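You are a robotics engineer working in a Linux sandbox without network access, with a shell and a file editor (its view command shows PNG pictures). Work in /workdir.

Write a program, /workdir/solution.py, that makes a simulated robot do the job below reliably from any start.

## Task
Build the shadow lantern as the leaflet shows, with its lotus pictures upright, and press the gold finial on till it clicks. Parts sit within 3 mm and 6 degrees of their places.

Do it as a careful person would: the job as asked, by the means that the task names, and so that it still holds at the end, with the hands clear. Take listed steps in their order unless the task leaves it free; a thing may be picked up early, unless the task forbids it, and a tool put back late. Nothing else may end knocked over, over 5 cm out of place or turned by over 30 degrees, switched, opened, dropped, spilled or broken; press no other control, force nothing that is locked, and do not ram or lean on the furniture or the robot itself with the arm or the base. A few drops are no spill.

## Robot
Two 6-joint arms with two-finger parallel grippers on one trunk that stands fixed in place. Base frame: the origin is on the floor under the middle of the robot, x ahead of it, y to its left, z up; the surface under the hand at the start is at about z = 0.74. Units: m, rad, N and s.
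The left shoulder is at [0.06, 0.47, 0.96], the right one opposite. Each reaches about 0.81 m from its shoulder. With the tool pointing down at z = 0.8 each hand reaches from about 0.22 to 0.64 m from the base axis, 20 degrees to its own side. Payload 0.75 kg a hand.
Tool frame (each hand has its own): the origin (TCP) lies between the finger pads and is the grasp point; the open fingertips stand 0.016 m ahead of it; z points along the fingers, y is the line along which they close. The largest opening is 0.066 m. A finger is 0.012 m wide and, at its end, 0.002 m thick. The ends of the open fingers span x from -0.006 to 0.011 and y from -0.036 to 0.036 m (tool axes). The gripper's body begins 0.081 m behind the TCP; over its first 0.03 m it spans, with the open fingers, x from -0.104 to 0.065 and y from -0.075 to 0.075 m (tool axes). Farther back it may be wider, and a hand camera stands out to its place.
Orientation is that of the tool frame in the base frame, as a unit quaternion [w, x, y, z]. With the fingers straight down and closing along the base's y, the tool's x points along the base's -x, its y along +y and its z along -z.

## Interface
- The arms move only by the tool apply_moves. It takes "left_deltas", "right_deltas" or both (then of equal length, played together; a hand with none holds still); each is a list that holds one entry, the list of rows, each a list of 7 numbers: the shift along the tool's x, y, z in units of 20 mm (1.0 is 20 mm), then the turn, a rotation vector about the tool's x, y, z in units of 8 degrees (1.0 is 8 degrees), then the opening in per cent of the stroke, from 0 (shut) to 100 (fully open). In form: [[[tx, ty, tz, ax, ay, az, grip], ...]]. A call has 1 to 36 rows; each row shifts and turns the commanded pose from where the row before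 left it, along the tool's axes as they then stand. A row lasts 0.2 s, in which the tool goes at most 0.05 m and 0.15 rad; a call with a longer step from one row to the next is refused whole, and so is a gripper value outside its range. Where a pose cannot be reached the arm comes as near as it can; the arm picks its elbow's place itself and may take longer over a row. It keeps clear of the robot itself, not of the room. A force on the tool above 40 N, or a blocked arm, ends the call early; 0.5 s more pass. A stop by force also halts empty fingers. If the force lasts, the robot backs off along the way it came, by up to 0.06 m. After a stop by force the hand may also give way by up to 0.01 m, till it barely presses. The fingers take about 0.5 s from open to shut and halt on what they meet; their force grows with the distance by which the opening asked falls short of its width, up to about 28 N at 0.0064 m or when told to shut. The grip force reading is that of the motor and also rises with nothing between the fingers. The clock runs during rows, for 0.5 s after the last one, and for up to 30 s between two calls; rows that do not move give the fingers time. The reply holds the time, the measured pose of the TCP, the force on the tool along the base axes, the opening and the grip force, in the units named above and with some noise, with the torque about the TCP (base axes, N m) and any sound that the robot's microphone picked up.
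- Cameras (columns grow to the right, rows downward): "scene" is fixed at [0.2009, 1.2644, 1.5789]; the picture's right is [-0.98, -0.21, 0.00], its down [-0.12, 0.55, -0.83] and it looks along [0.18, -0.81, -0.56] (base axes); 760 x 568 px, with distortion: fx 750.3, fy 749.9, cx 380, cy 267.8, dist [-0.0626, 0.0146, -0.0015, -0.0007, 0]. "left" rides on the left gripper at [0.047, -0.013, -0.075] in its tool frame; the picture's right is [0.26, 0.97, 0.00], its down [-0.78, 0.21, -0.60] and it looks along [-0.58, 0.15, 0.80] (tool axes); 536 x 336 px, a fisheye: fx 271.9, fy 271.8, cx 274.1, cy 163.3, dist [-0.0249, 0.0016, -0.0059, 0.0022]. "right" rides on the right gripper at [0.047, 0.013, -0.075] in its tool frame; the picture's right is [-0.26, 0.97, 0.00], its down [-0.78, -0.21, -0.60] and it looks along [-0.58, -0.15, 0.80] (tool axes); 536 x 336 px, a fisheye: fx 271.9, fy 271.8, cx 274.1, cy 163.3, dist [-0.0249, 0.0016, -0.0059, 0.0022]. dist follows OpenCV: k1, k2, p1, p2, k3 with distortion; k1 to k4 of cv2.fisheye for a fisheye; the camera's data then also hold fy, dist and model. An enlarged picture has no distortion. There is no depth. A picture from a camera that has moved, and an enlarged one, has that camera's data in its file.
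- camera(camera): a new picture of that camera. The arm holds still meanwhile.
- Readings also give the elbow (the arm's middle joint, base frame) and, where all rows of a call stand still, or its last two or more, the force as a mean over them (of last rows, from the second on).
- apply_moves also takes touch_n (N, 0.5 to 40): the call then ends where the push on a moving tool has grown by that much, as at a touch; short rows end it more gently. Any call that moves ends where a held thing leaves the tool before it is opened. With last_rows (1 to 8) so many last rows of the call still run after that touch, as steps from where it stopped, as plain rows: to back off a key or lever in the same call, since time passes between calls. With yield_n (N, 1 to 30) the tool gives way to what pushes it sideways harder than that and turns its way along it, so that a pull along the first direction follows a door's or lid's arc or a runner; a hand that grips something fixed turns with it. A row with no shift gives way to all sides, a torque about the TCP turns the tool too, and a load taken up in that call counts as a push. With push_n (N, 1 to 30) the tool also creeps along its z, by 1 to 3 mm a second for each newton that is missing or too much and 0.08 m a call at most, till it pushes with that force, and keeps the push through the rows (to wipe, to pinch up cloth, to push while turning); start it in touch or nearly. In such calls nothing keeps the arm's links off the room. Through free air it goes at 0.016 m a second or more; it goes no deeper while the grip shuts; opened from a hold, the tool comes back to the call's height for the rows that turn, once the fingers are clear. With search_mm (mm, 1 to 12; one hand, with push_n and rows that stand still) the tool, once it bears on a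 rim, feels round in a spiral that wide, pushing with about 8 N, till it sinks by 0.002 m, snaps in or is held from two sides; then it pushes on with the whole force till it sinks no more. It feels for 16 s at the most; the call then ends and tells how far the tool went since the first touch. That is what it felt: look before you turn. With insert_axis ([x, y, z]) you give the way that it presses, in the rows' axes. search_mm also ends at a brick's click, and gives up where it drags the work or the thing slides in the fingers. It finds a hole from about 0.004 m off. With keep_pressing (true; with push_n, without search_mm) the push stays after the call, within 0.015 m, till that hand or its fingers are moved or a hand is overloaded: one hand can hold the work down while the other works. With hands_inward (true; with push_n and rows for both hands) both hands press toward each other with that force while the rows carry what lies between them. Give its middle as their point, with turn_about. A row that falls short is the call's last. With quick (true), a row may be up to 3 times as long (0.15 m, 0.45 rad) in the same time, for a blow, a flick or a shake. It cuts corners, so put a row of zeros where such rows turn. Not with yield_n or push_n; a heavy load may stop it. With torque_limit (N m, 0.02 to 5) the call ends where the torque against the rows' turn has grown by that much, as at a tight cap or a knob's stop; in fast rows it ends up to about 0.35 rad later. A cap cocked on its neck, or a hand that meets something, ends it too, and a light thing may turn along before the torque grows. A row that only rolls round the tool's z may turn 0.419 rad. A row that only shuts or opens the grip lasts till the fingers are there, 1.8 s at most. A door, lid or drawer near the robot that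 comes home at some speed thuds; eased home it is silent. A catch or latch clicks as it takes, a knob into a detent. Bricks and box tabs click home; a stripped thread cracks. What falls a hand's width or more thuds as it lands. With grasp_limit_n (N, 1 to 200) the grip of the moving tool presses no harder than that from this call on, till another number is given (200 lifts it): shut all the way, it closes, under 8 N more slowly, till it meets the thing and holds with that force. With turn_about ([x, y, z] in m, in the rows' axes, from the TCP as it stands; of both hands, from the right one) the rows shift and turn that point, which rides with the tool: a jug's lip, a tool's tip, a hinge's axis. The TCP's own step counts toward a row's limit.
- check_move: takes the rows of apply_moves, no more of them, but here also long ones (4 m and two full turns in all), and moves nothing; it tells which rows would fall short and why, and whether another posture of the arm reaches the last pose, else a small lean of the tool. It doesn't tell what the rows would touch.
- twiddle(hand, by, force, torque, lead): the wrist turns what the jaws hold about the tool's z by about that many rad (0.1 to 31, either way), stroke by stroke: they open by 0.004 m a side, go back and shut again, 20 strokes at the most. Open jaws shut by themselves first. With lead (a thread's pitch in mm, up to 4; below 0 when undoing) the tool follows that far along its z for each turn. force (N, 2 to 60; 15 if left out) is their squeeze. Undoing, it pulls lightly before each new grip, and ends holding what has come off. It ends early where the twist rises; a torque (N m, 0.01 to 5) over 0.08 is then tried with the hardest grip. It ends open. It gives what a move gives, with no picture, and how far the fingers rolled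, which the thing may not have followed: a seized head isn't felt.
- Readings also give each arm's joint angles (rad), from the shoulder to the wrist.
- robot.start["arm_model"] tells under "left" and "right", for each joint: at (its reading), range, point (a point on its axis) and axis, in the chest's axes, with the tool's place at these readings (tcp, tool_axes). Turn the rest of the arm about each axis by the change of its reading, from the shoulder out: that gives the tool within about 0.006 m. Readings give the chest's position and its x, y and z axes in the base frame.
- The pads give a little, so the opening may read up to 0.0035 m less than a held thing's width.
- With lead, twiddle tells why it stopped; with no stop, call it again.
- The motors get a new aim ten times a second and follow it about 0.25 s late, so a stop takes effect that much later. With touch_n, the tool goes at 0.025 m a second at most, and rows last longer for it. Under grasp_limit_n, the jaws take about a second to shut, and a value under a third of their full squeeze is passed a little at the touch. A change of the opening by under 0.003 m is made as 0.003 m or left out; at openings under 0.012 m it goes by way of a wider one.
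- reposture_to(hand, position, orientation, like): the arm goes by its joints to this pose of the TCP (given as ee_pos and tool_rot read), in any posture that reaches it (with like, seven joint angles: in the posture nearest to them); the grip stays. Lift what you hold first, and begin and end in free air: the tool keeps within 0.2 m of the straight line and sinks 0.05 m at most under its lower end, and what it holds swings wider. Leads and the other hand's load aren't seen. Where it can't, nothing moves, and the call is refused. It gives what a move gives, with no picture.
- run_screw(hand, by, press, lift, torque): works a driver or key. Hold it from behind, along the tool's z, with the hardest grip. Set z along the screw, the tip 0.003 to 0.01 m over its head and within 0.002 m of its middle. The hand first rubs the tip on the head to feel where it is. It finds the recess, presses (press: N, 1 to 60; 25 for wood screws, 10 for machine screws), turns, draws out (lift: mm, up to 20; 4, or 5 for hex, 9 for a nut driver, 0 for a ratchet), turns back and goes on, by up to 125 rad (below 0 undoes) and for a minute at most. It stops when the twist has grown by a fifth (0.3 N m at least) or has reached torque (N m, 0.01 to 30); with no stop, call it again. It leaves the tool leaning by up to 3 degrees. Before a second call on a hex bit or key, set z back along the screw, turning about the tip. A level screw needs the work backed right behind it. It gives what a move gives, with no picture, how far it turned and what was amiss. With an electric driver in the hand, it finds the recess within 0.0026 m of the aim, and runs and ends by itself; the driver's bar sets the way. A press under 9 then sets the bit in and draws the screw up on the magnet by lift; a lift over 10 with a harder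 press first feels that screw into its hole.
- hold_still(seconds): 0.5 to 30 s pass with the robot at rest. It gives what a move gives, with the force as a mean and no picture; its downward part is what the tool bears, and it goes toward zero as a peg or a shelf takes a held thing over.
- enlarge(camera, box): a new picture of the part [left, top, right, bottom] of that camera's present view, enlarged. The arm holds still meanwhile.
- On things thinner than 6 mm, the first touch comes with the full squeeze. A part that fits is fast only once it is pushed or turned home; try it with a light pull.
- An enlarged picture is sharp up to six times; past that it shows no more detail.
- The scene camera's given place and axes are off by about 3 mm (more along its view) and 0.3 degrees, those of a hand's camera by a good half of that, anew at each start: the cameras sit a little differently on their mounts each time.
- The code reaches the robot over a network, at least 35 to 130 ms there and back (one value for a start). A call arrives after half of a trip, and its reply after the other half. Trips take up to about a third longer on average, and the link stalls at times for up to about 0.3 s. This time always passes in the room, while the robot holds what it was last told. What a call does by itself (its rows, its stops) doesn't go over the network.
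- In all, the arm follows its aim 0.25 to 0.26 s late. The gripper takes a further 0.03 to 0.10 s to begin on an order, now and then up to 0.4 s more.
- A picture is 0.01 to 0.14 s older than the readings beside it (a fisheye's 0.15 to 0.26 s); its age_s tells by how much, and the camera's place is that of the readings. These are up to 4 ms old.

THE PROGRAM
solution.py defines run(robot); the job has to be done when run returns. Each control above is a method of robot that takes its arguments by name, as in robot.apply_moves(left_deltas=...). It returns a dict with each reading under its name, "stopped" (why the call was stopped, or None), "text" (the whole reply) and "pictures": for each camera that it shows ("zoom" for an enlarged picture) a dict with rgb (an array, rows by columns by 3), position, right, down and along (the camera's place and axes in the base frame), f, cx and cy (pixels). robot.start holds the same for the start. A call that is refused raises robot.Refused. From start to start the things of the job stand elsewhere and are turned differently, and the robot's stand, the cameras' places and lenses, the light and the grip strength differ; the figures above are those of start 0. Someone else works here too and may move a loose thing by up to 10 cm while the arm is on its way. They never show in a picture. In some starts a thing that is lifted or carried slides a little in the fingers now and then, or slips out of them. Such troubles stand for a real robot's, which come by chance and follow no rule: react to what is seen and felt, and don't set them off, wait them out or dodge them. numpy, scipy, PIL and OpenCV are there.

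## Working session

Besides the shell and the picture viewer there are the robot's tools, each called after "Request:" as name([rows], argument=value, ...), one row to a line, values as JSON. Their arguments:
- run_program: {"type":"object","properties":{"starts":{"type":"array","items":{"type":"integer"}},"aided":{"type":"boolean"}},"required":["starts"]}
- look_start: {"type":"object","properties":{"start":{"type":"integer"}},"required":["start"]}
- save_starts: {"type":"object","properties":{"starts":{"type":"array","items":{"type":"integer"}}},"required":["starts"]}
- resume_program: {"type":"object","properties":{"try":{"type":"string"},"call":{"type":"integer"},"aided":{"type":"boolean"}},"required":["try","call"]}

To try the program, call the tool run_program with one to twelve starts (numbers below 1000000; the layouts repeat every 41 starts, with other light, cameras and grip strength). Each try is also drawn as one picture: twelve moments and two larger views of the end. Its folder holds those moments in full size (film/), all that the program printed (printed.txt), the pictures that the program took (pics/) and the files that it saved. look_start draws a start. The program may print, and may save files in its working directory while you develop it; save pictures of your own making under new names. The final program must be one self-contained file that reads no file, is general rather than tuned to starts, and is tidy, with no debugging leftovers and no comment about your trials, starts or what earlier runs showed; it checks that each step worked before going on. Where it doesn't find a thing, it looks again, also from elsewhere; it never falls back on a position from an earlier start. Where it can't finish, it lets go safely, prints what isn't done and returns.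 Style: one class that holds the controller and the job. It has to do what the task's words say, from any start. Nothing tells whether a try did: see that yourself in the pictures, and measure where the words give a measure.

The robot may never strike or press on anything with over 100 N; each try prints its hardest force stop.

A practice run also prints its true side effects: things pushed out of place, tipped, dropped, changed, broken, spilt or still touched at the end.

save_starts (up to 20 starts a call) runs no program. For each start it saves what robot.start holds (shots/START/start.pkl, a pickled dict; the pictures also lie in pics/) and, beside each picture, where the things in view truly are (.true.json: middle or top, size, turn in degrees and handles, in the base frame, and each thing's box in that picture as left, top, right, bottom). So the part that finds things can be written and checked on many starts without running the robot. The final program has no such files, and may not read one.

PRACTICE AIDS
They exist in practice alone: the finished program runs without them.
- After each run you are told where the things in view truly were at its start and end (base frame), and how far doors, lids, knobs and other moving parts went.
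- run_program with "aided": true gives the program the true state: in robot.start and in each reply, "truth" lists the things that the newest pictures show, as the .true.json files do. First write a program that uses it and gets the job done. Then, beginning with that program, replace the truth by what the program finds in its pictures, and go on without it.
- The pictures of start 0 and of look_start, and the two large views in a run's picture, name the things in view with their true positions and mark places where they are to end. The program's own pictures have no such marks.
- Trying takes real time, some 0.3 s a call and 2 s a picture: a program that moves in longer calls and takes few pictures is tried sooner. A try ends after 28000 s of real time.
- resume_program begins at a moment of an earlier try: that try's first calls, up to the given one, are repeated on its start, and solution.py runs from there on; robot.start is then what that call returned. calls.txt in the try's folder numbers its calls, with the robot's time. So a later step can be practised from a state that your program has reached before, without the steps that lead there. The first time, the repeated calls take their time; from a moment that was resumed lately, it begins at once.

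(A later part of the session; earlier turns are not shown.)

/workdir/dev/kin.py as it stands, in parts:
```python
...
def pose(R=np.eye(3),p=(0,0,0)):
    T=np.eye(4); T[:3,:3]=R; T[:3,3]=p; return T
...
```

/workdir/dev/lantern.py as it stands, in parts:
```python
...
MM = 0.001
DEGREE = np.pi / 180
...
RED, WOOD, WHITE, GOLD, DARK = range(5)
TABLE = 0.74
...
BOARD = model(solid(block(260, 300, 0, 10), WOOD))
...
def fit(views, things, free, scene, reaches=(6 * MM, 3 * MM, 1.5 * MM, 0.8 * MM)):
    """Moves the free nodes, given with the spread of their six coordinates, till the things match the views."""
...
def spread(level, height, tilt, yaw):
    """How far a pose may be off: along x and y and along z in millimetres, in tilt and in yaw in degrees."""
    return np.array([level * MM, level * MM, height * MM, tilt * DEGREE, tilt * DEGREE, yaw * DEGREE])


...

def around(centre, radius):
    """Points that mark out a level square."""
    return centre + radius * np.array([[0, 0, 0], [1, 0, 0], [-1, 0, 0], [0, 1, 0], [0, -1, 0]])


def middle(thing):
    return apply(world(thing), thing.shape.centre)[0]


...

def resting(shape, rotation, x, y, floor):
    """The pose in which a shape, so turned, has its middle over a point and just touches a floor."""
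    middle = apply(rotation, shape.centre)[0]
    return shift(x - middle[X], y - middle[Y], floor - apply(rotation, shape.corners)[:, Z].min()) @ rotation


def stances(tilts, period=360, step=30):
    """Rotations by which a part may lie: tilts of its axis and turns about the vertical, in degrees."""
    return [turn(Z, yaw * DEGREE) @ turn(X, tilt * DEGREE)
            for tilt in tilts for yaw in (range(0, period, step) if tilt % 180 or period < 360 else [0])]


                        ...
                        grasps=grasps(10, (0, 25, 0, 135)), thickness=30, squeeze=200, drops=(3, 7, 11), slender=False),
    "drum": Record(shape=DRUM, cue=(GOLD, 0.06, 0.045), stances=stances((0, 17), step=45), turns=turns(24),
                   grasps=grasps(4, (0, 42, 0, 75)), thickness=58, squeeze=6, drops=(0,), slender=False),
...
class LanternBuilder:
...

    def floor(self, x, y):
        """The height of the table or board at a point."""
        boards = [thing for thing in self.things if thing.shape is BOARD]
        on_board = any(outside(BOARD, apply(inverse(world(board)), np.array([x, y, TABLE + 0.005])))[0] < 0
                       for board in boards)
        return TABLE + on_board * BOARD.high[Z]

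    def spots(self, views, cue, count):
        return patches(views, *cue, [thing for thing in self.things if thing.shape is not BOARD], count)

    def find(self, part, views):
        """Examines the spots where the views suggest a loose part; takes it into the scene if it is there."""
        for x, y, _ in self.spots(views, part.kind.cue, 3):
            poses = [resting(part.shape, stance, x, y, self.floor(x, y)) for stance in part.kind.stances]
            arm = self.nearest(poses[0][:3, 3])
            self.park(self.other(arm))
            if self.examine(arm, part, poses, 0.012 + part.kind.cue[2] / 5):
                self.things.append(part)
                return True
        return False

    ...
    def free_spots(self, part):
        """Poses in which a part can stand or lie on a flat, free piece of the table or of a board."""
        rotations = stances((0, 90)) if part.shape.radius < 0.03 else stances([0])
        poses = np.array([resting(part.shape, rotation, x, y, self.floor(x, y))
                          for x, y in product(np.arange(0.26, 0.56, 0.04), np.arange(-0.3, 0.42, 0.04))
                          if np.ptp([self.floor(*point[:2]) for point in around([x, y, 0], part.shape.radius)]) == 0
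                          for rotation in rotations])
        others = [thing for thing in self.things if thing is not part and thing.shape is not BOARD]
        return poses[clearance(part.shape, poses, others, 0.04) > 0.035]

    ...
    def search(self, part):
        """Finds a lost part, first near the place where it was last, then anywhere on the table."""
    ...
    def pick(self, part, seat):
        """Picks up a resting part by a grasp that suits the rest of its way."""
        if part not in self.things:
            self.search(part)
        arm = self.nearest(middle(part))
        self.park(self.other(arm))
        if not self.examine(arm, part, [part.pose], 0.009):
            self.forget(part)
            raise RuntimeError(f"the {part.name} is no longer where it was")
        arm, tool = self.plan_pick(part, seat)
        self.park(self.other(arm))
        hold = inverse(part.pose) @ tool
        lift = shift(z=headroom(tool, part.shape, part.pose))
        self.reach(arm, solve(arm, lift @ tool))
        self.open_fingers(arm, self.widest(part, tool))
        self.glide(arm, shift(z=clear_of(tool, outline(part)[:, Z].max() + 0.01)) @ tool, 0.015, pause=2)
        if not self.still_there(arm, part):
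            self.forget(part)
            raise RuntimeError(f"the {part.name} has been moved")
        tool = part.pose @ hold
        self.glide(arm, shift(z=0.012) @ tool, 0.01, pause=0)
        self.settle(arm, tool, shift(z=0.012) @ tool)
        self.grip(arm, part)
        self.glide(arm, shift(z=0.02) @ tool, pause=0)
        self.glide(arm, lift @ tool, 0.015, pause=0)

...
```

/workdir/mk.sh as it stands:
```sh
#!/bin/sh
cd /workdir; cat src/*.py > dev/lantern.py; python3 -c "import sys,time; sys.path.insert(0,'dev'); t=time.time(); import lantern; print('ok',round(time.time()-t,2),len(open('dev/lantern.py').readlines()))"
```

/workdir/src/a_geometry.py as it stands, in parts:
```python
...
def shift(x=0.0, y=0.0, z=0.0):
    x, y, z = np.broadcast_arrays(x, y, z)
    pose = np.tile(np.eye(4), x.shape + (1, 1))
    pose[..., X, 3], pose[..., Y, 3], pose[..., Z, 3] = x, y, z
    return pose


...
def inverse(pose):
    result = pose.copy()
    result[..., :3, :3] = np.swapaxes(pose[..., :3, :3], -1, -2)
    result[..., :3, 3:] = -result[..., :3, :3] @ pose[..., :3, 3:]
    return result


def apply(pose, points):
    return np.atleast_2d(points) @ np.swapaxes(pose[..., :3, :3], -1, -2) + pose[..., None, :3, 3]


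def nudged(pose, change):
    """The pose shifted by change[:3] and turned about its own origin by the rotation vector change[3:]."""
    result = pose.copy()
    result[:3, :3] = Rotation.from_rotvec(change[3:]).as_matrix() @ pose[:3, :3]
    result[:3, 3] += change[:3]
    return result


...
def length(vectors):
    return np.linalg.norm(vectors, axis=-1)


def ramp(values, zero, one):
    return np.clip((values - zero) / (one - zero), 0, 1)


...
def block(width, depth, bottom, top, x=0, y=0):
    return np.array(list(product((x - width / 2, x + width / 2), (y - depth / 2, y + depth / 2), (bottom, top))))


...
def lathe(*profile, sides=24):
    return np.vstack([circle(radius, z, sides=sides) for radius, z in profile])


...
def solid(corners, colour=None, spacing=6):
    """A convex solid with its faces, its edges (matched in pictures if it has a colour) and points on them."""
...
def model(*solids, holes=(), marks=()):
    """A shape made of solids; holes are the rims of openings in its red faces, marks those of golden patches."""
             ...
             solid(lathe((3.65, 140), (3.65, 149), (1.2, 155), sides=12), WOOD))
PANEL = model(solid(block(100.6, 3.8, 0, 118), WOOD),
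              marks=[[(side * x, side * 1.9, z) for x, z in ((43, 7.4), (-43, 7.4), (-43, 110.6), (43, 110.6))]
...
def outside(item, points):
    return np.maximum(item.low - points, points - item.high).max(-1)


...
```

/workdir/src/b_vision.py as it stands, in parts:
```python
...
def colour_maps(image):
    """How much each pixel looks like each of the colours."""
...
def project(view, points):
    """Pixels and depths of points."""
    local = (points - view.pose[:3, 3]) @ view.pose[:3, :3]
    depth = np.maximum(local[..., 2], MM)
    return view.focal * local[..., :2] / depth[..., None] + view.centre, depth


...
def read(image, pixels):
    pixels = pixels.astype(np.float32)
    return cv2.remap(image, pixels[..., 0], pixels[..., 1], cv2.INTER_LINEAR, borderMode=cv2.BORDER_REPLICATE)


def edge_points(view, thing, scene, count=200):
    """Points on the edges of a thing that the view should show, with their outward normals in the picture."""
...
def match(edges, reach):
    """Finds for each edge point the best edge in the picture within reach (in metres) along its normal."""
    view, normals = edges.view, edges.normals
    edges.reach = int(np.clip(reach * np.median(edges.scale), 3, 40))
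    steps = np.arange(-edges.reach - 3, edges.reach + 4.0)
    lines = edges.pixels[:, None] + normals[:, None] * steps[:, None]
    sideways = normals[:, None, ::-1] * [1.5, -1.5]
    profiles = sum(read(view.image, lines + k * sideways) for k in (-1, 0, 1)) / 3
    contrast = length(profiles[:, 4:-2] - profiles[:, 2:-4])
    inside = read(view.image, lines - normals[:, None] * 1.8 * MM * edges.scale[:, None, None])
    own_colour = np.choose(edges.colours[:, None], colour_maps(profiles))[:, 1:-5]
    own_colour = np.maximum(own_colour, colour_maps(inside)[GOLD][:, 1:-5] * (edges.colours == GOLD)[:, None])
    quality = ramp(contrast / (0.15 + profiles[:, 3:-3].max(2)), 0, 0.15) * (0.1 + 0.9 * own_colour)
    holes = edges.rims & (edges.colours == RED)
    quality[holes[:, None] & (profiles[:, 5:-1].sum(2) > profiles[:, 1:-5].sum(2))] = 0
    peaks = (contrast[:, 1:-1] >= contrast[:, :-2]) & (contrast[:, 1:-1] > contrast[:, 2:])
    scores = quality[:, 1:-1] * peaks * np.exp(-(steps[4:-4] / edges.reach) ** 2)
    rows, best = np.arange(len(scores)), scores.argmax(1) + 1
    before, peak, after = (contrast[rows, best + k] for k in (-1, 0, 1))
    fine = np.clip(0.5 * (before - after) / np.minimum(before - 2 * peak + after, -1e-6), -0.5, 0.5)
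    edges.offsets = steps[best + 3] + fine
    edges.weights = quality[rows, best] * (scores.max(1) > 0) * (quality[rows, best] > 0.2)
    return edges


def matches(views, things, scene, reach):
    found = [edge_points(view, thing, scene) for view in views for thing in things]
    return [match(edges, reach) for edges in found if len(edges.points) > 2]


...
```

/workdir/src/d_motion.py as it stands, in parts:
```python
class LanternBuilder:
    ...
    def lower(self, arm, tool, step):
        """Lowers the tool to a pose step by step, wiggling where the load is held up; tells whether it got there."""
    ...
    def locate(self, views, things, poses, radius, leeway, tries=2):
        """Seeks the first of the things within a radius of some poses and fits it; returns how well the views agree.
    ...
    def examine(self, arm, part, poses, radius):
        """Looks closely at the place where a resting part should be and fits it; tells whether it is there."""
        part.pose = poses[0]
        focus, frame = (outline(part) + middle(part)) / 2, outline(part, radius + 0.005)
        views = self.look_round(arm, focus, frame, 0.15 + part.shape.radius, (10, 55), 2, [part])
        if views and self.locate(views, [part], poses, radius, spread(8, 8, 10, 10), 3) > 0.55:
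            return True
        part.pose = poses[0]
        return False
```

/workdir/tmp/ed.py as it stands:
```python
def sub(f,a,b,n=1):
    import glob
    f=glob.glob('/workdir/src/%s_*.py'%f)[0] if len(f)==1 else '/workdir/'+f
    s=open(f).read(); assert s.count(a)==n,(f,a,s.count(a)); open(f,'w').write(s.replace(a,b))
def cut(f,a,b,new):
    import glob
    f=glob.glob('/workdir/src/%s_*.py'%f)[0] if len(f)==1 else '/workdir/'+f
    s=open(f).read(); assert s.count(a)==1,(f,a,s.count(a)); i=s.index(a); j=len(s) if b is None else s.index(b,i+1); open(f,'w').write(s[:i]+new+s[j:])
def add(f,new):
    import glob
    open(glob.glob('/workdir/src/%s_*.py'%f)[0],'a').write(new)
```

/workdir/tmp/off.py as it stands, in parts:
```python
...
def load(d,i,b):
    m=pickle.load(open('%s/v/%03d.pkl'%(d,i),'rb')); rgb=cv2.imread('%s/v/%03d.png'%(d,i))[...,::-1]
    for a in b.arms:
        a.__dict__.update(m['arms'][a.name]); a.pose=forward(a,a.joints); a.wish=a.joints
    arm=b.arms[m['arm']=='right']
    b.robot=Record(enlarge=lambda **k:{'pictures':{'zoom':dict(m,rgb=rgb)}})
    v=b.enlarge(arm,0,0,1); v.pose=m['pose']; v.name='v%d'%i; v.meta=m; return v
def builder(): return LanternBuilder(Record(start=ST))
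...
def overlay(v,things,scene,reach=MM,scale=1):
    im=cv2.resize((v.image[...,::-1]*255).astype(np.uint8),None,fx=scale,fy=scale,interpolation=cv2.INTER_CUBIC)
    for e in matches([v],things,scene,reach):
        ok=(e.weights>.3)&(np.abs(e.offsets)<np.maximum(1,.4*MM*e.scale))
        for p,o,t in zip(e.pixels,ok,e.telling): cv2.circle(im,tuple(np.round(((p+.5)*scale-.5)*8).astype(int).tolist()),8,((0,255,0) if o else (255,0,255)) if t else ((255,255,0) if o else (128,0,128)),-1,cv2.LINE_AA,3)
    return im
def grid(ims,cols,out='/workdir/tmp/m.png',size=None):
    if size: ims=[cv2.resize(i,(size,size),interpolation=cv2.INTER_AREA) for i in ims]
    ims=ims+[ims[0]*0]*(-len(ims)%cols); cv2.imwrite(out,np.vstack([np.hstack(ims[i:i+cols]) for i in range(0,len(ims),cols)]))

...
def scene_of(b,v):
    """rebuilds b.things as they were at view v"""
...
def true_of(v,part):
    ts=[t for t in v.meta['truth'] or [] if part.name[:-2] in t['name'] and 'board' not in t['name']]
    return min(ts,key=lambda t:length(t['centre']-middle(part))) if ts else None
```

View /workdir/tmp/m.png

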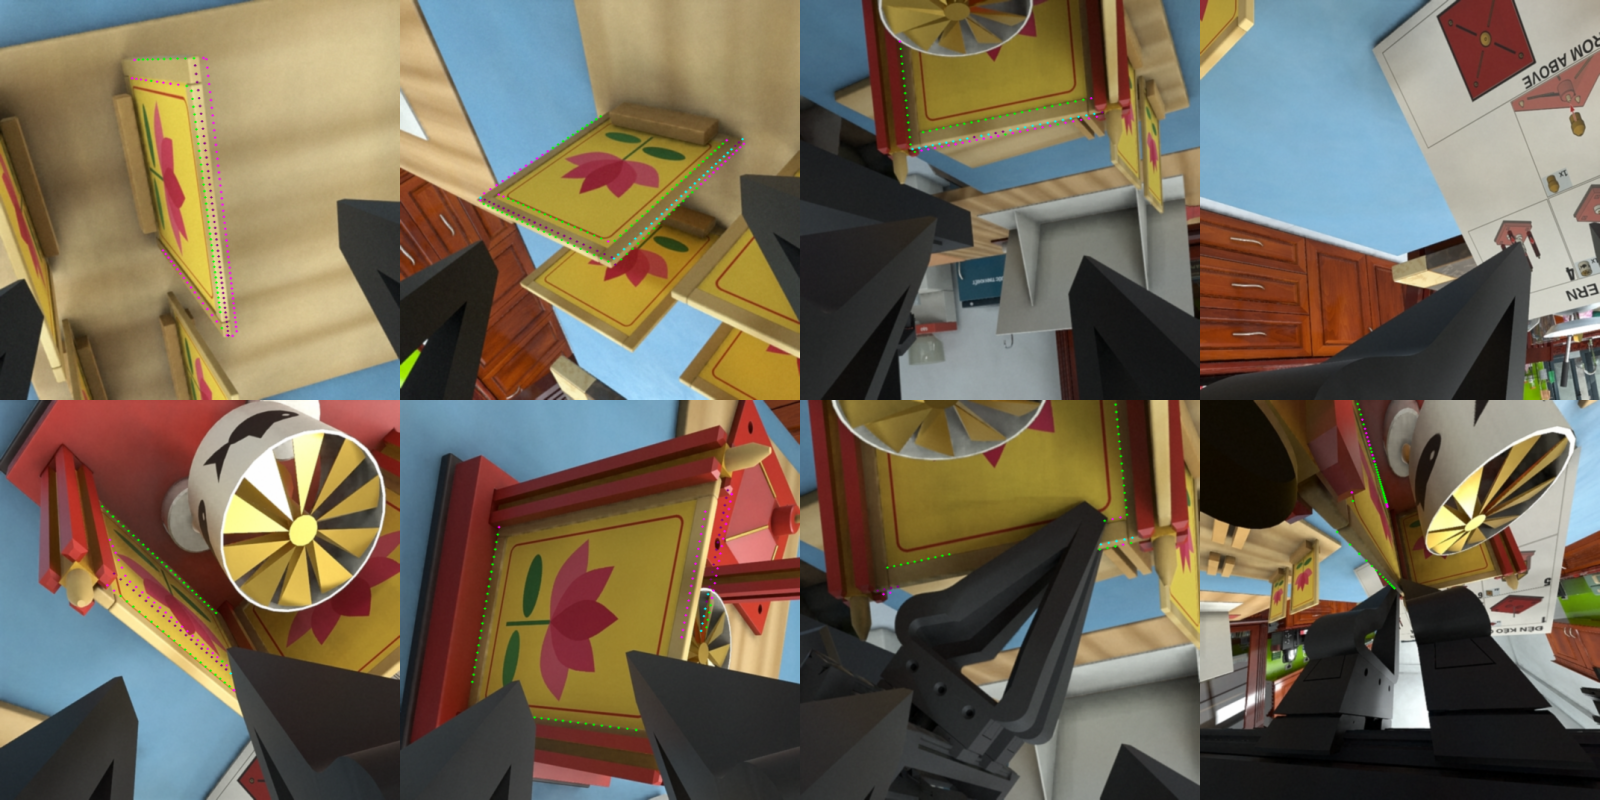

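```bash
cd /workdir/tmp; cat > a3.py <<'E'
from off import *
ims=[]
d,ids,name='031_start2',(116,117),'panel 3'
b=builder(); V=[load('/workdir/runs/'+d,i,b) for i in ids]; P=scene_of(b,V[-1]); p=P[name]; p0=p.pose
t=true_of(V[-1],p); print((middle(p)-t['centre'])*1e3,np.degrees(p.pose[:2,2]))
for v in V:
    p.pose=p0; s=b.locate([v],[p],[p.pose],0.009,spread(3,3,2,2),3); print('%.2f'%s,(middle(p)-t['centre'])*1e3,np.degrees(p.pose[:2,2]),np.degrees(np.arctan2(*p.pose[[1,0],0])),t['yaw'])
    ims.append(overlay(v,[p],b.things,scale=2)[100:1000,200:1000])
    cv2.imwrite('c%s.png'%v.name,np.hstack([(c*255).astype(np.uint8) for c in (v.colours[WOOD],v.colours[GOLD])]))
grid(ims,2)
E
python3 a3.py
```

```text
[-6.2 -2.4 -0.9] [-1.   0.6]
0.44 [-4.1 -4.5 -2.2] [-0.9  0.3] -88.88885711832171 -89.0
0.86 [-2.4 -3.4 -3.8] [-1.7 -0.5] -88.65596214245976 -89.0
```

View /workdir/tmp/m.png

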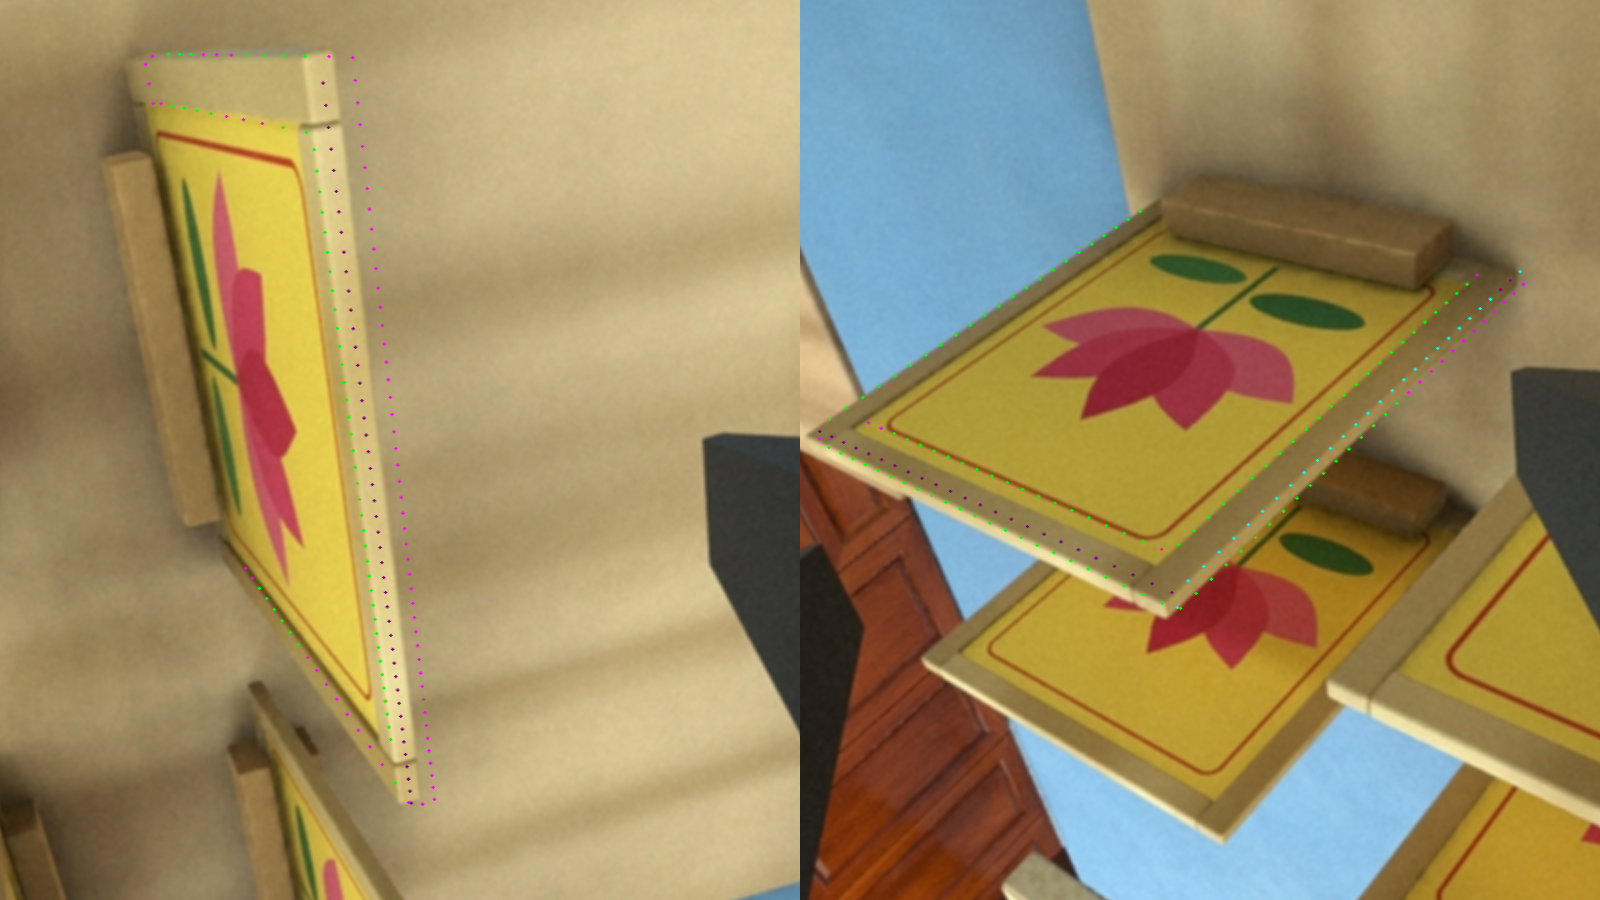

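```bash
cd /workdir/tmp; cat > ex.py <<'E'
"""replays all examine calls of saved runs"""
from off import *
import re
def cases(pat):
    for d in sorted(glob.glob('/workdir/runs/'+pat)):
        L_=open(d+'/log.txt').read().split('\n')
        for a,c in zip(L_,L_[1:]):
            m=re.search(r'locate \[(v[\dv,]+)\] \[(.*?)\] -> ([\d.e-]+)',a); e=re.search(r'examine \w+ .*? -> (\w+) \[ *(\S+) +(\S+) +(\S+) *\]',c)
            if m and e: yield d,[int(x[1:]) for x in m[1].split(',')],m[2],float(m[3]),e[1]=='True',np.array([float(e[k]) for k in(2,3,4)])*MM
def one(c):
    d,ids,name,s0,ok,at=c; b=builder(); V=[load(d,i,b) for i in ids]; P=scene_of(b,V[-1]); p=P[name]; rng=np.random.default_rng(ids[0])
    known=p in b.things; b.look_round=lambda *a:V; SC=[]; loc=b.locate
    def l2(*a,**k): r=loc(*a,**k); SC.append((r,p.pose)); return r
    b.locate=l2; t0=time.process_time()
    if known: r=b.examine(b.arms[0],p,*KNOWN(b,p))
    else:
        if ok:
            p.pose=shift(*at); t=true_of(V[-1],p); x,y=np.array(t['centre'][:2])+rng.normal(0,.004,2)
        else: x,y=at[:2]
        r=b.examine(b.arms[0],p,*NEW(b,p,x,y))
    s,p.pose=max(SC,key=lambda x:x[0]); t=true_of(V[-1],p); tilt=np.degrees(np.arccos(p.pose[2,2]))
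    err=(middle(p)-t['centre'])*1e3 if t else np.zeros(3)
    im=np.hstack([cv2.resize(overlay(v,[p],b.things),(400,400)) for v in (V*2)[:2]])
    return '%s %s %-11s %s was %.2f now %.2f %s tilt %.1f/%s %.1fs'%(d[-10:],ids,name,'K' if known else 'N',s0,s,err,tilt,t and t['tilt'],time.process_time()-t0),s,length(err),im
KNOWN=lambda b,p:(jogged(p.pose),0.009)
NEW=lambda b,p,x,y:([resting(p.shape,s,x,y,b.floor) for s in p.kind.stances],0.012+p.kind.cue[2]/5)
if __name__=='__main__':
    from multiprocessing import Pool
    cs=[c for pat in sys.argv[2:] for c in cases(pat) if re.search(sys.argv[1],c[2])]; ims=[]; good=[]; bad=[]
    for txt,s,e,im in Pool(2).imap(one,cs):
        (good if e<25 else bad).append(s)
        if (e<25 and s<.72) or (e>=25 and s>.3): print(txt); ims.append(im)
    print('true',np.round(np.sort(good)*100).astype(int).tolist()); print('false',np.round(np.sort(bad)*100).astype(int).tolist())
    if ims: grid(ims[:8],2)
E
cat > e5.py <<'E'
from ed import *
cut('b','''    inside = read(view.image, lines - normals''','''    peaks = (''','''    inside = read(view.image, lines - normals[:, None] * 1.8 * MM * edges.scale[:, None, None])
    gold = edges.colours == GOLD
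    own_colour = np.choose(edges.colours[:, None], colour_maps(profiles))[:, 1:-5]
    own_colour = np.maximum(own_colour, colour_maps(inside)[GOLD][:, 1:-5] * (gold & ~edges.rims)[:, None])
    quality = ramp(contrast / (0.15 + profiles[:, 3:-3].max(2)), 0, 0.15) * (0.1 + 0.9 * own_colour)
    brightness, paleness = profiles.sum(2), profiles.min(2) / (profiles.max(2) + 0.01)
    quality[edges.rims & ~gold] *= (brightness[:, 5:-1] < brightness[:, 1:-5])[edges.rims & ~gold]
    quality[edges.rims & gold] *= ramp(paleness[:, 5:-1] - paleness[:, 1:-5], 0.04, 0.12)[edges.rims & gold]
''')
cut('c','def resting(','def stances(','''def resting(shape, rotation, x, y, floor):
    """The pose in which a shape, so turned, has its middle over a point and just touches the floor."""
    pose = shift(*(np.array([x, y, 0]) - apply(rotation, shape.centre)[0])) @ rotation
    corners = apply(pose, shape.corners)
    return shift(z=(floor(corners) - corners[:, Z]).max()) @ pose


''')
sub('c','def around(centre, radius):','''def jogged(pose):
    """A pose, and others that lean a little and lie a little higher or lower."""
    return [nudged(pose, [0, 0, z * MM, x * DEGREE, y * DEGREE, 0])
            for z in (0, -3, 3) for x, y in ((0, 0), (2, 0), (-2, 0), (0, 2), (0, -2))]


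def around(centre, radius):''')
sub('c','stances((0, 17), step=45)','stances((0, 10, 17))')
cut('e','    def floor(','    def spots(','''    def floor(self, points):
        """The height of the table or board under each of the points."""
        level = points * [1, 1, 0] + [0, 0, TABLE + 0.005]
        heights = np.full(len(points), TABLE)
        for board in self.things:
            if board.shape is BOARD:
                heights[outside(BOARD, apply(inverse(board.pose), level)) < 0] += BOARD.high[Z]
        return heights

''')
sub('e','resting(part.shape, stance, x, y, self.floor(x, y))','resting(part.shape, stance, x, y, self.floor)')
sub('f','''resting(part.shape, rotation, x, y, self.floor(x, y))''','resting(part.shape, rotation, x, y, self.floor)')
sub('f','''np.ptp([self.floor(*point[:2]) for point in around([x, y, 0], part.shape.radius)]) == 0''','''np.ptp(self.floor(around([x, y, 0], part.shape.radius))) == 0''')
sub('g','self.examine(arm, part, [part.pose], 0.009)','self.examine(arm, part, jogged(part.pose), 0.009)')
E
python3 e5.py; ../mk.sh; time python3 ex.py . '031_*'
```

```text
ok 0.33 1502
031_start0 [62, 63] finial 1    N was 0.78 now 0.45 [ 2.8 -1.9  1.4] tilt 81.3/90 0.3s
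031_start0 [146, 147] panel 3     K was 0.69 now 0.67 [ 3.3 -2.1 -0.5] tilt 1.6/2 0.2s
031_start0 [171, 172] panel 4     K was 0.94 now 0.70 [ 3.4 -1.3 -2.8] tilt 2.1/2 0.2s
031_start0 [186, 187] panel 1     K was 0.96 now 0.71 [ 3.5 -1.9 -1.5] tilt 2.0/2 0.2s
031_start0 [234, 235] finial 1    K was 0.67 now 0.67 [ 3.8  0.7 -2.5] tilt 87.9/90 0.2s
031_start2 [106, 107] post 4      K was 0.63 now 0.63 [ 3.3 -4.  -0.5] tilt 0.3/0 0.2s
031_start2 [123, 124] panel 3     N was 0.01 now 0.56 [-24.5 -19.7 -58.7] tilt 90.2/2 0.4s
031_start2 [219, 220] panel 3     N was 0.35 now 0.34 [-31.2  25.8 -57.6] tilt 89.6/2 0.3s
031_start3 [68, 69] drum 1      N was 0.53 now 0.65 [6.8 5.8 1.5] tilt 11.6/12 0.3s
031_start3 [94, 95] drum 1      N was 0.51 now 0.70 [6.9 5.7 1.4] tilt 11.5/12 0.3s
031_start6 [86, 87] finial 1    N was 0.73 now 0.40 [ 8.6 -3.5  5.6] tilt 91.3/90 0.3s
true [40, 45, 63, 65, 67, 67, 70, 70, 71, 72, 74, 74, 75, 75, 76, 77, 77, 79, 79, 79, 79, 80, 80, 81, 83, 83, 85, 85, 86, 86, 86, 87, 87, 87, 88, 88, 88, 91, 92, 93, 93, 94, 94, 95, 95, 97, 98, 98, 99, 99, 99, 99, 99, 99, 99, 99, 99, 100, 100, 100]
false [0, 0, 1, 1, 2, 2, 2, 2, 3, 3, 4, 4, 6, 6, 7, 11, 12, 14, 17, 20, 29, 34, 56]
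real	0m14.194s
user	0m26.923s
sys	0m0.614s
```

View /workdir/tmp/m.png

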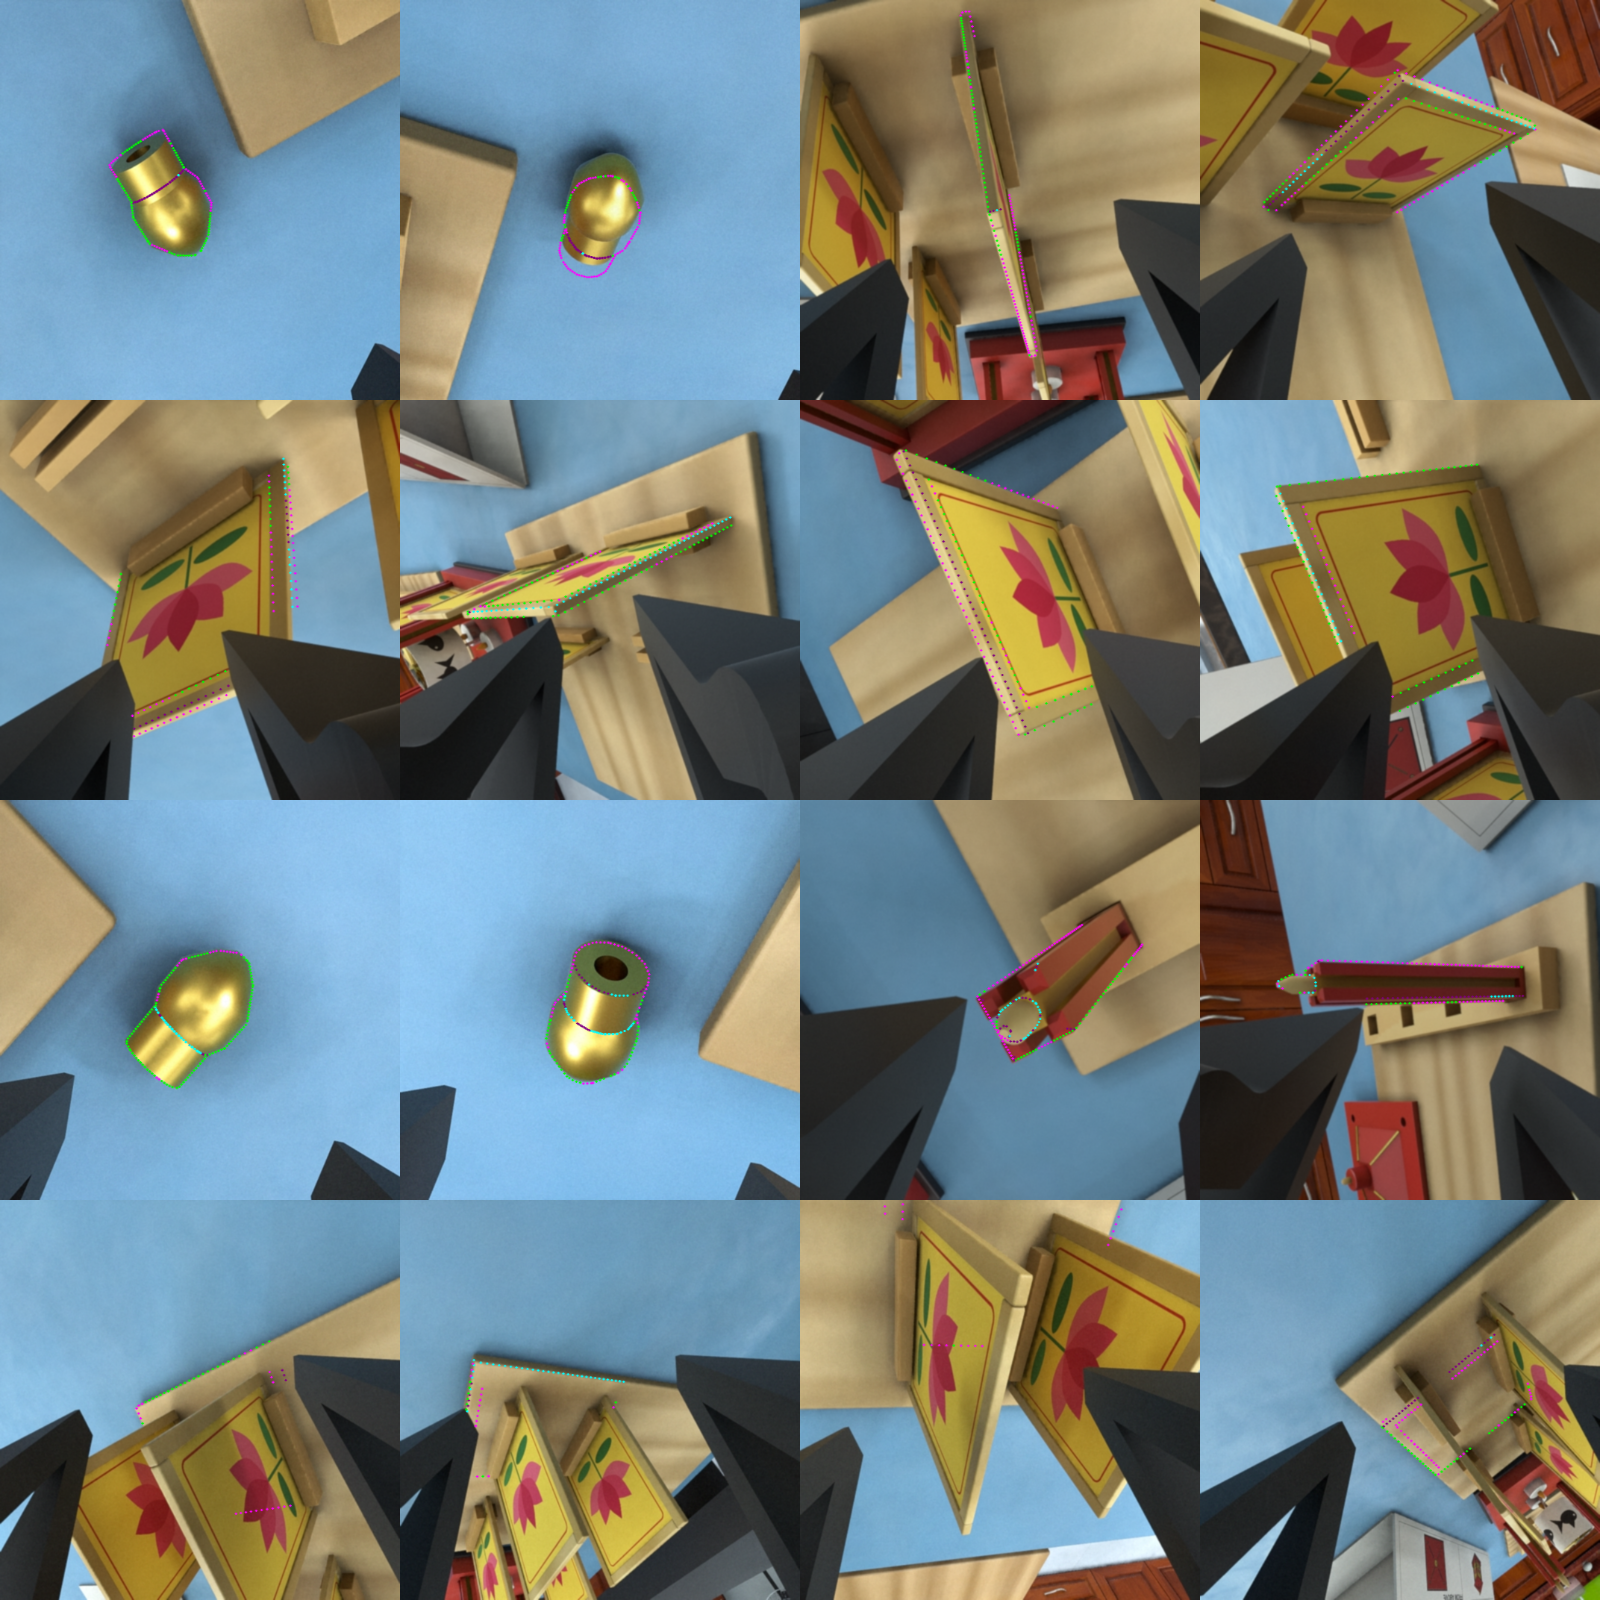

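```bash
cd /workdir/tmp; cat > a4.py <<'E'
from ex import *
PLAIN=model(solid(block(100.6, 3.8, 0, 118), WOOD)); R={}
for d,ids,name,s0,ok,at in list(cases('031_*'))+list(cases('023_*')):
    if 'panel' not in name or s0<.85: continue
    b=builder(); V=[load(d,i,b) for i in ids]; P=scene_of(b,V[-1]); p=P[name]; p.shape=PLAIN
    s=b.locate(V,[p],[p.pose],0.009,spread(8,8,10,10),3); fit(V,[p],[(v,spread(.5,.5,.12,.12)) for v in V],b.things,(MM,MM))
    p.shape=PANEL
    for v in V:
        e=edge_points(v,p,b.things)
        if len(e.points)<3: continue
        e=match(e,2.5*MM); m=e.rims&(e.weights>.4); eye=apply(inverse(p.pose),v.pose[:3,3])[0]
        for nm,k,ax in (('side',np.abs(e.local[:,0])>.0429,0),('top',e.local[:,2]>.1105,2),('bot',e.local[:,2]<.0075,2)):
            if (m&k).sum()>5:
                pix=(e.pixels+e.normals*e.offsets[:,None])[m&k]; rays=np.c_[(pix-v.centre)/v.focal,np.ones(len(pix))]@v.pose[:3,:3].T@p.pose[:3,:3]
                hit=eye+rays*((e.local[m&k][:,1]-eye[1])/rays[:,1])[:,None]
                print(ids,nm,(m&k).sum(),'%.2f'%np.median(np.abs(hit[:,ax])*1e3),'view',np.abs(rays[0]/length(rays[0])).round(2).tolist())
E
python3 a4.py
```

```text
[171, 172] side 17 43.34 view [0.27, 0.45, 0.85]
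[171, 172] top 13 111.47 view [0.47, 0.61, 0.64]
[171, 172] side 27 43.13 view [0.61, 0.1, 0.79]
[171, 172] top 14 111.93 view [0.85, 0.15, 0.5]
[186, 187] side 7 42.90 view [0.03, 0.41, 0.91]
[186, 187] top 35 111.81 view [0.04, 0.52, 0.85]
[186, 187] side 11 42.95 view [0.07, 0.74, 0.67]
[186, 187] top 19 111.23 view [0.07, 0.87, 0.49]
[203, 204] side 27 43.25 view [0.34, 0.49, 0.8]
[203, 204] top 12 111.47 view [0.49, 0.67, 0.56]
[125, 126] side 23 44.86 view [0.78, 0.18, 0.6]
[125, 126] top 15 110.94 view [0.9, 0.13, 0.41]
[125, 126] side 28 44.07 view [0.72, 0.41, 0.56]
[125, 126] top 17 111.58 view [0.87, 0.29, 0.4]
[182, 183] top 40 111.73 view [0.11, 0.13, 0.98]
[182, 183] side 21 43.29 view [0.3, 0.58, 0.75]
[182, 183] top 23 111.34 view [0.4, 0.76, 0.51]
[201, 202] side 7 43.87 view [0.02, 0.36, 0.93]
[201, 202] top 36 109.77 view [0.45, 0.33, 0.83]
[201, 202] top 22 109.96 view [0.63, 0.27, 0.73]
[131, 132] side 30 43.66 view [0.43, 0.39, 0.82]
[131, 132] top 23 111.32 view [0.6, 0.55, 0.58]
[158, 159] side 24 43.09 view [0.45, 0.45, 0.78]
[158, 159] top 14 111.32 view [0.66, 0.58, 0.48]
```

```bash
cd /workdir/tmp; cat > a5.py <<'E'
from ex import *
def mk(q):
    w,t,h,mx,mt,my=q
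    return model(solid(block(w,t,0,h),WOOD),marks=[[(s*x,s*t/2,z) for x,z in((mx,7),(-mx,7),(-mx,mt),(mx,mt))] for s in(-1,1)])
C=[]; q=np.array([100.6,3.8,118,43.2,111.4,0])
for d,ids,name,s0,ok,at in list(cases('031_*'))+list(cases('023_*')):
    if 'panel' not in name or s0<.6: continue
    b=builder(); V=[load(d,i,b) for i in ids]; P=scene_of(b,V[-1]); p=P[name]; p.shape=mk(q)
    s=b.locate(V,[p],jogged(p.pose),0.009,spread(8,8,10,10),6); print('%.2f'%s,end=' ')
    if s>.65: C.append((b,V,p,p.pose))
def ev(q):
    sh=mk(q); tot=0
    for b,V,p,T in C:
        p.shape=sh; p.pose=T; W=[Record(**vars(v)) for v in V]
        fit(W,[p],[(p,spread(8,8,10,10))]+[(v,spread(.5,.5,.12,.12)) for v in W],b.things,(1.2*MM,.8*MM))
        E=matches(W,[p],b.things,MM); tot+=sum((e.weights*np.exp(-(e.offsets/e.scale/.3e-3)**2)).sum() for e in E)/sum(len(e.weights) for e in E)
    return tot/len(C)
best=ev(q); print(len(C),best)
for step in(.4,.2):
  for _ in range(2):
    for k in range(5):
        for s in(1,-1):
            while True:
                r=q.copy(); r[k]+=s*step; x=ev(r)
                if x<=best+.001: break
                q,best=r,x
    print(q.round(2).tolist(),best)
E
time python3 a5.py
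```

```text
0.74 0.90 0.95 0.90 0.82 0.86 0.97 0.86 0.94 0.85 0.92 0.90 12 0.7203553537595683
[100.6, 3.4, 118.4, 43.2, 111.4, 0.0] 0.735081647260914
[100.6, 3.4, 118.4, 43.2, 111.4, 0.0] 0.735081647260914
[100.6, 3.6, 118.2, 43.2, 111.4, 0.0] 0.7671849521029687
[100.6, 3.6, 118.2, 43.2, 111.4, 0.0] 0.7671849521029687
real	0m15.817s
user	0m15.889s
sys	0m0.096s
```

```bash
cd /workdir/tmp; cat > e6.py <<'E'
from ed import *
cut('a','PANEL = model(','ROOF = ','''PANEL = model(solid(block(100.5, 3.6, 0, 118.3), WOOD),
              marks=[[(side * x, side * 1.8, z) for x, z in ((43.2, 7), (-43.2, 7), (-43.2, 111.3), (43.2, 111.3))]
                     for side in (-1, 1)])
''')
sub('d','spread(8, 8, 10, 10), 3) > 0.55','spread(8, 8, 10, 10), 8) > 0.55')
E
python3 e6.py; ../mk.sh; cat > a6.py <<'E'
from ex import *
def mk(q):
    r,h,r1,z1,r2,z2,r3,z3,r4,z4,r5,z5=q
    return model(solid(lathe((r,0),(r,h),sides=20),GOLD),solid(lathe((r,h),(r1,z1),(r2,z2),(r3,z3),(r4,z4),(r5,z5),sides=20),GOLD))
C=[]; q=np.array([8.9,11.3,10.7,16,10.9,21,9.2,27,5.8,31.5,1.6,34])
for d,ids,name,s0,ok,at in list(cases('031_*'))+list(cases('023_*')):
    if 'finial' not in name or s0<.6: continue
    b=builder(); V=[load(d,i,b) for i in ids]; P=scene_of(b,V[-1]); p=P[name]; p.shape=mk(q); p.pose=shift(*at); t=true_of(V[-1],p)
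    s=b.locate(V,[p],[resting(p.shape,s,*t['centre'][:2],b.floor) for s in p.kind.stances],0.015,spread(8,8,10,10),12); print('%.2f'%s,end=' ')
    if s>.65: C.append((b,V,p,p.pose))
def ev(q):
    sh=mk(q); tot=0
    for b,V,p,T in C:
        p.shape=sh; p.pose=T; W=[Record(**vars(v)) for v in V]
        fit(W,[p],[(p,spread(8,8,10,10))]+[(v,spread(.5,.5,.12,.12)) for v in W],b.things,(1.2*MM,.8*MM))
        E=matches(W,[p],b.things,MM); tot+=sum((e.weights*np.exp(-(e.offsets/e.scale/.3e-3)**2))[e.telling].sum() for e in E)/sum(e.telling.sum() for e in E)
    return tot/len(C)
best=ev(q); print(len(C),best)
for step in(.4,.2,.1):
    for k in range(len(q)):
        for s in(1,-1):
            while True:
                r=q.copy(); r[k]+=s*step*(1+k%2); x=ev(r)
                if x<=best+.001: break
                q,best=r,x
    print(q.round(2).tolist(),best)
ims=[]
for b,V,p,T in C[:4]:
    p.shape=mk(q); p.pose=T; fit(V,[p],[(p,spread(8,8,10,10))]+[(v,spread(.5,.5,.12,.12)) for v in V],b.things,(1.2*MM,.8*MM))
    for v in V:
        c=(project(v,middle(p))[0]*2).astype(int); ims.append(overlay(v,[p],b.things,scale=2)[max(c[1]-200,0):,max(c[0]-200,0):][:400,:400])
grid(ims,4)
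E
time python3 a6.py
```

```text
ok 0.31 1502
0.45 0.62 0.75 0.88 0.84 0.34 0.72 0.75 0.85 6 0.5780559877717684
[8.9, 9.7, 11.1, 16.0, 10.9, 24.2, 8.8, 27.0, 5.4, 31.5, 1.6, 34.0] 0.7429520697866533
[8.9, 10.5, 11.1, 15.6, 10.9, 24.2, 8.6, 27.0, 5.4, 31.5, 1.6, 34.0] 0.7642163527231793
[9.0, 10.3, 11.1, 15.8, 10.9, 24.2, 8.6, 27.0, 5.4, 31.5, 1.6, 34.0] 0.7687429182017526
real	0m17.990s
user	0m18.108s
sys	0m0.052s
```

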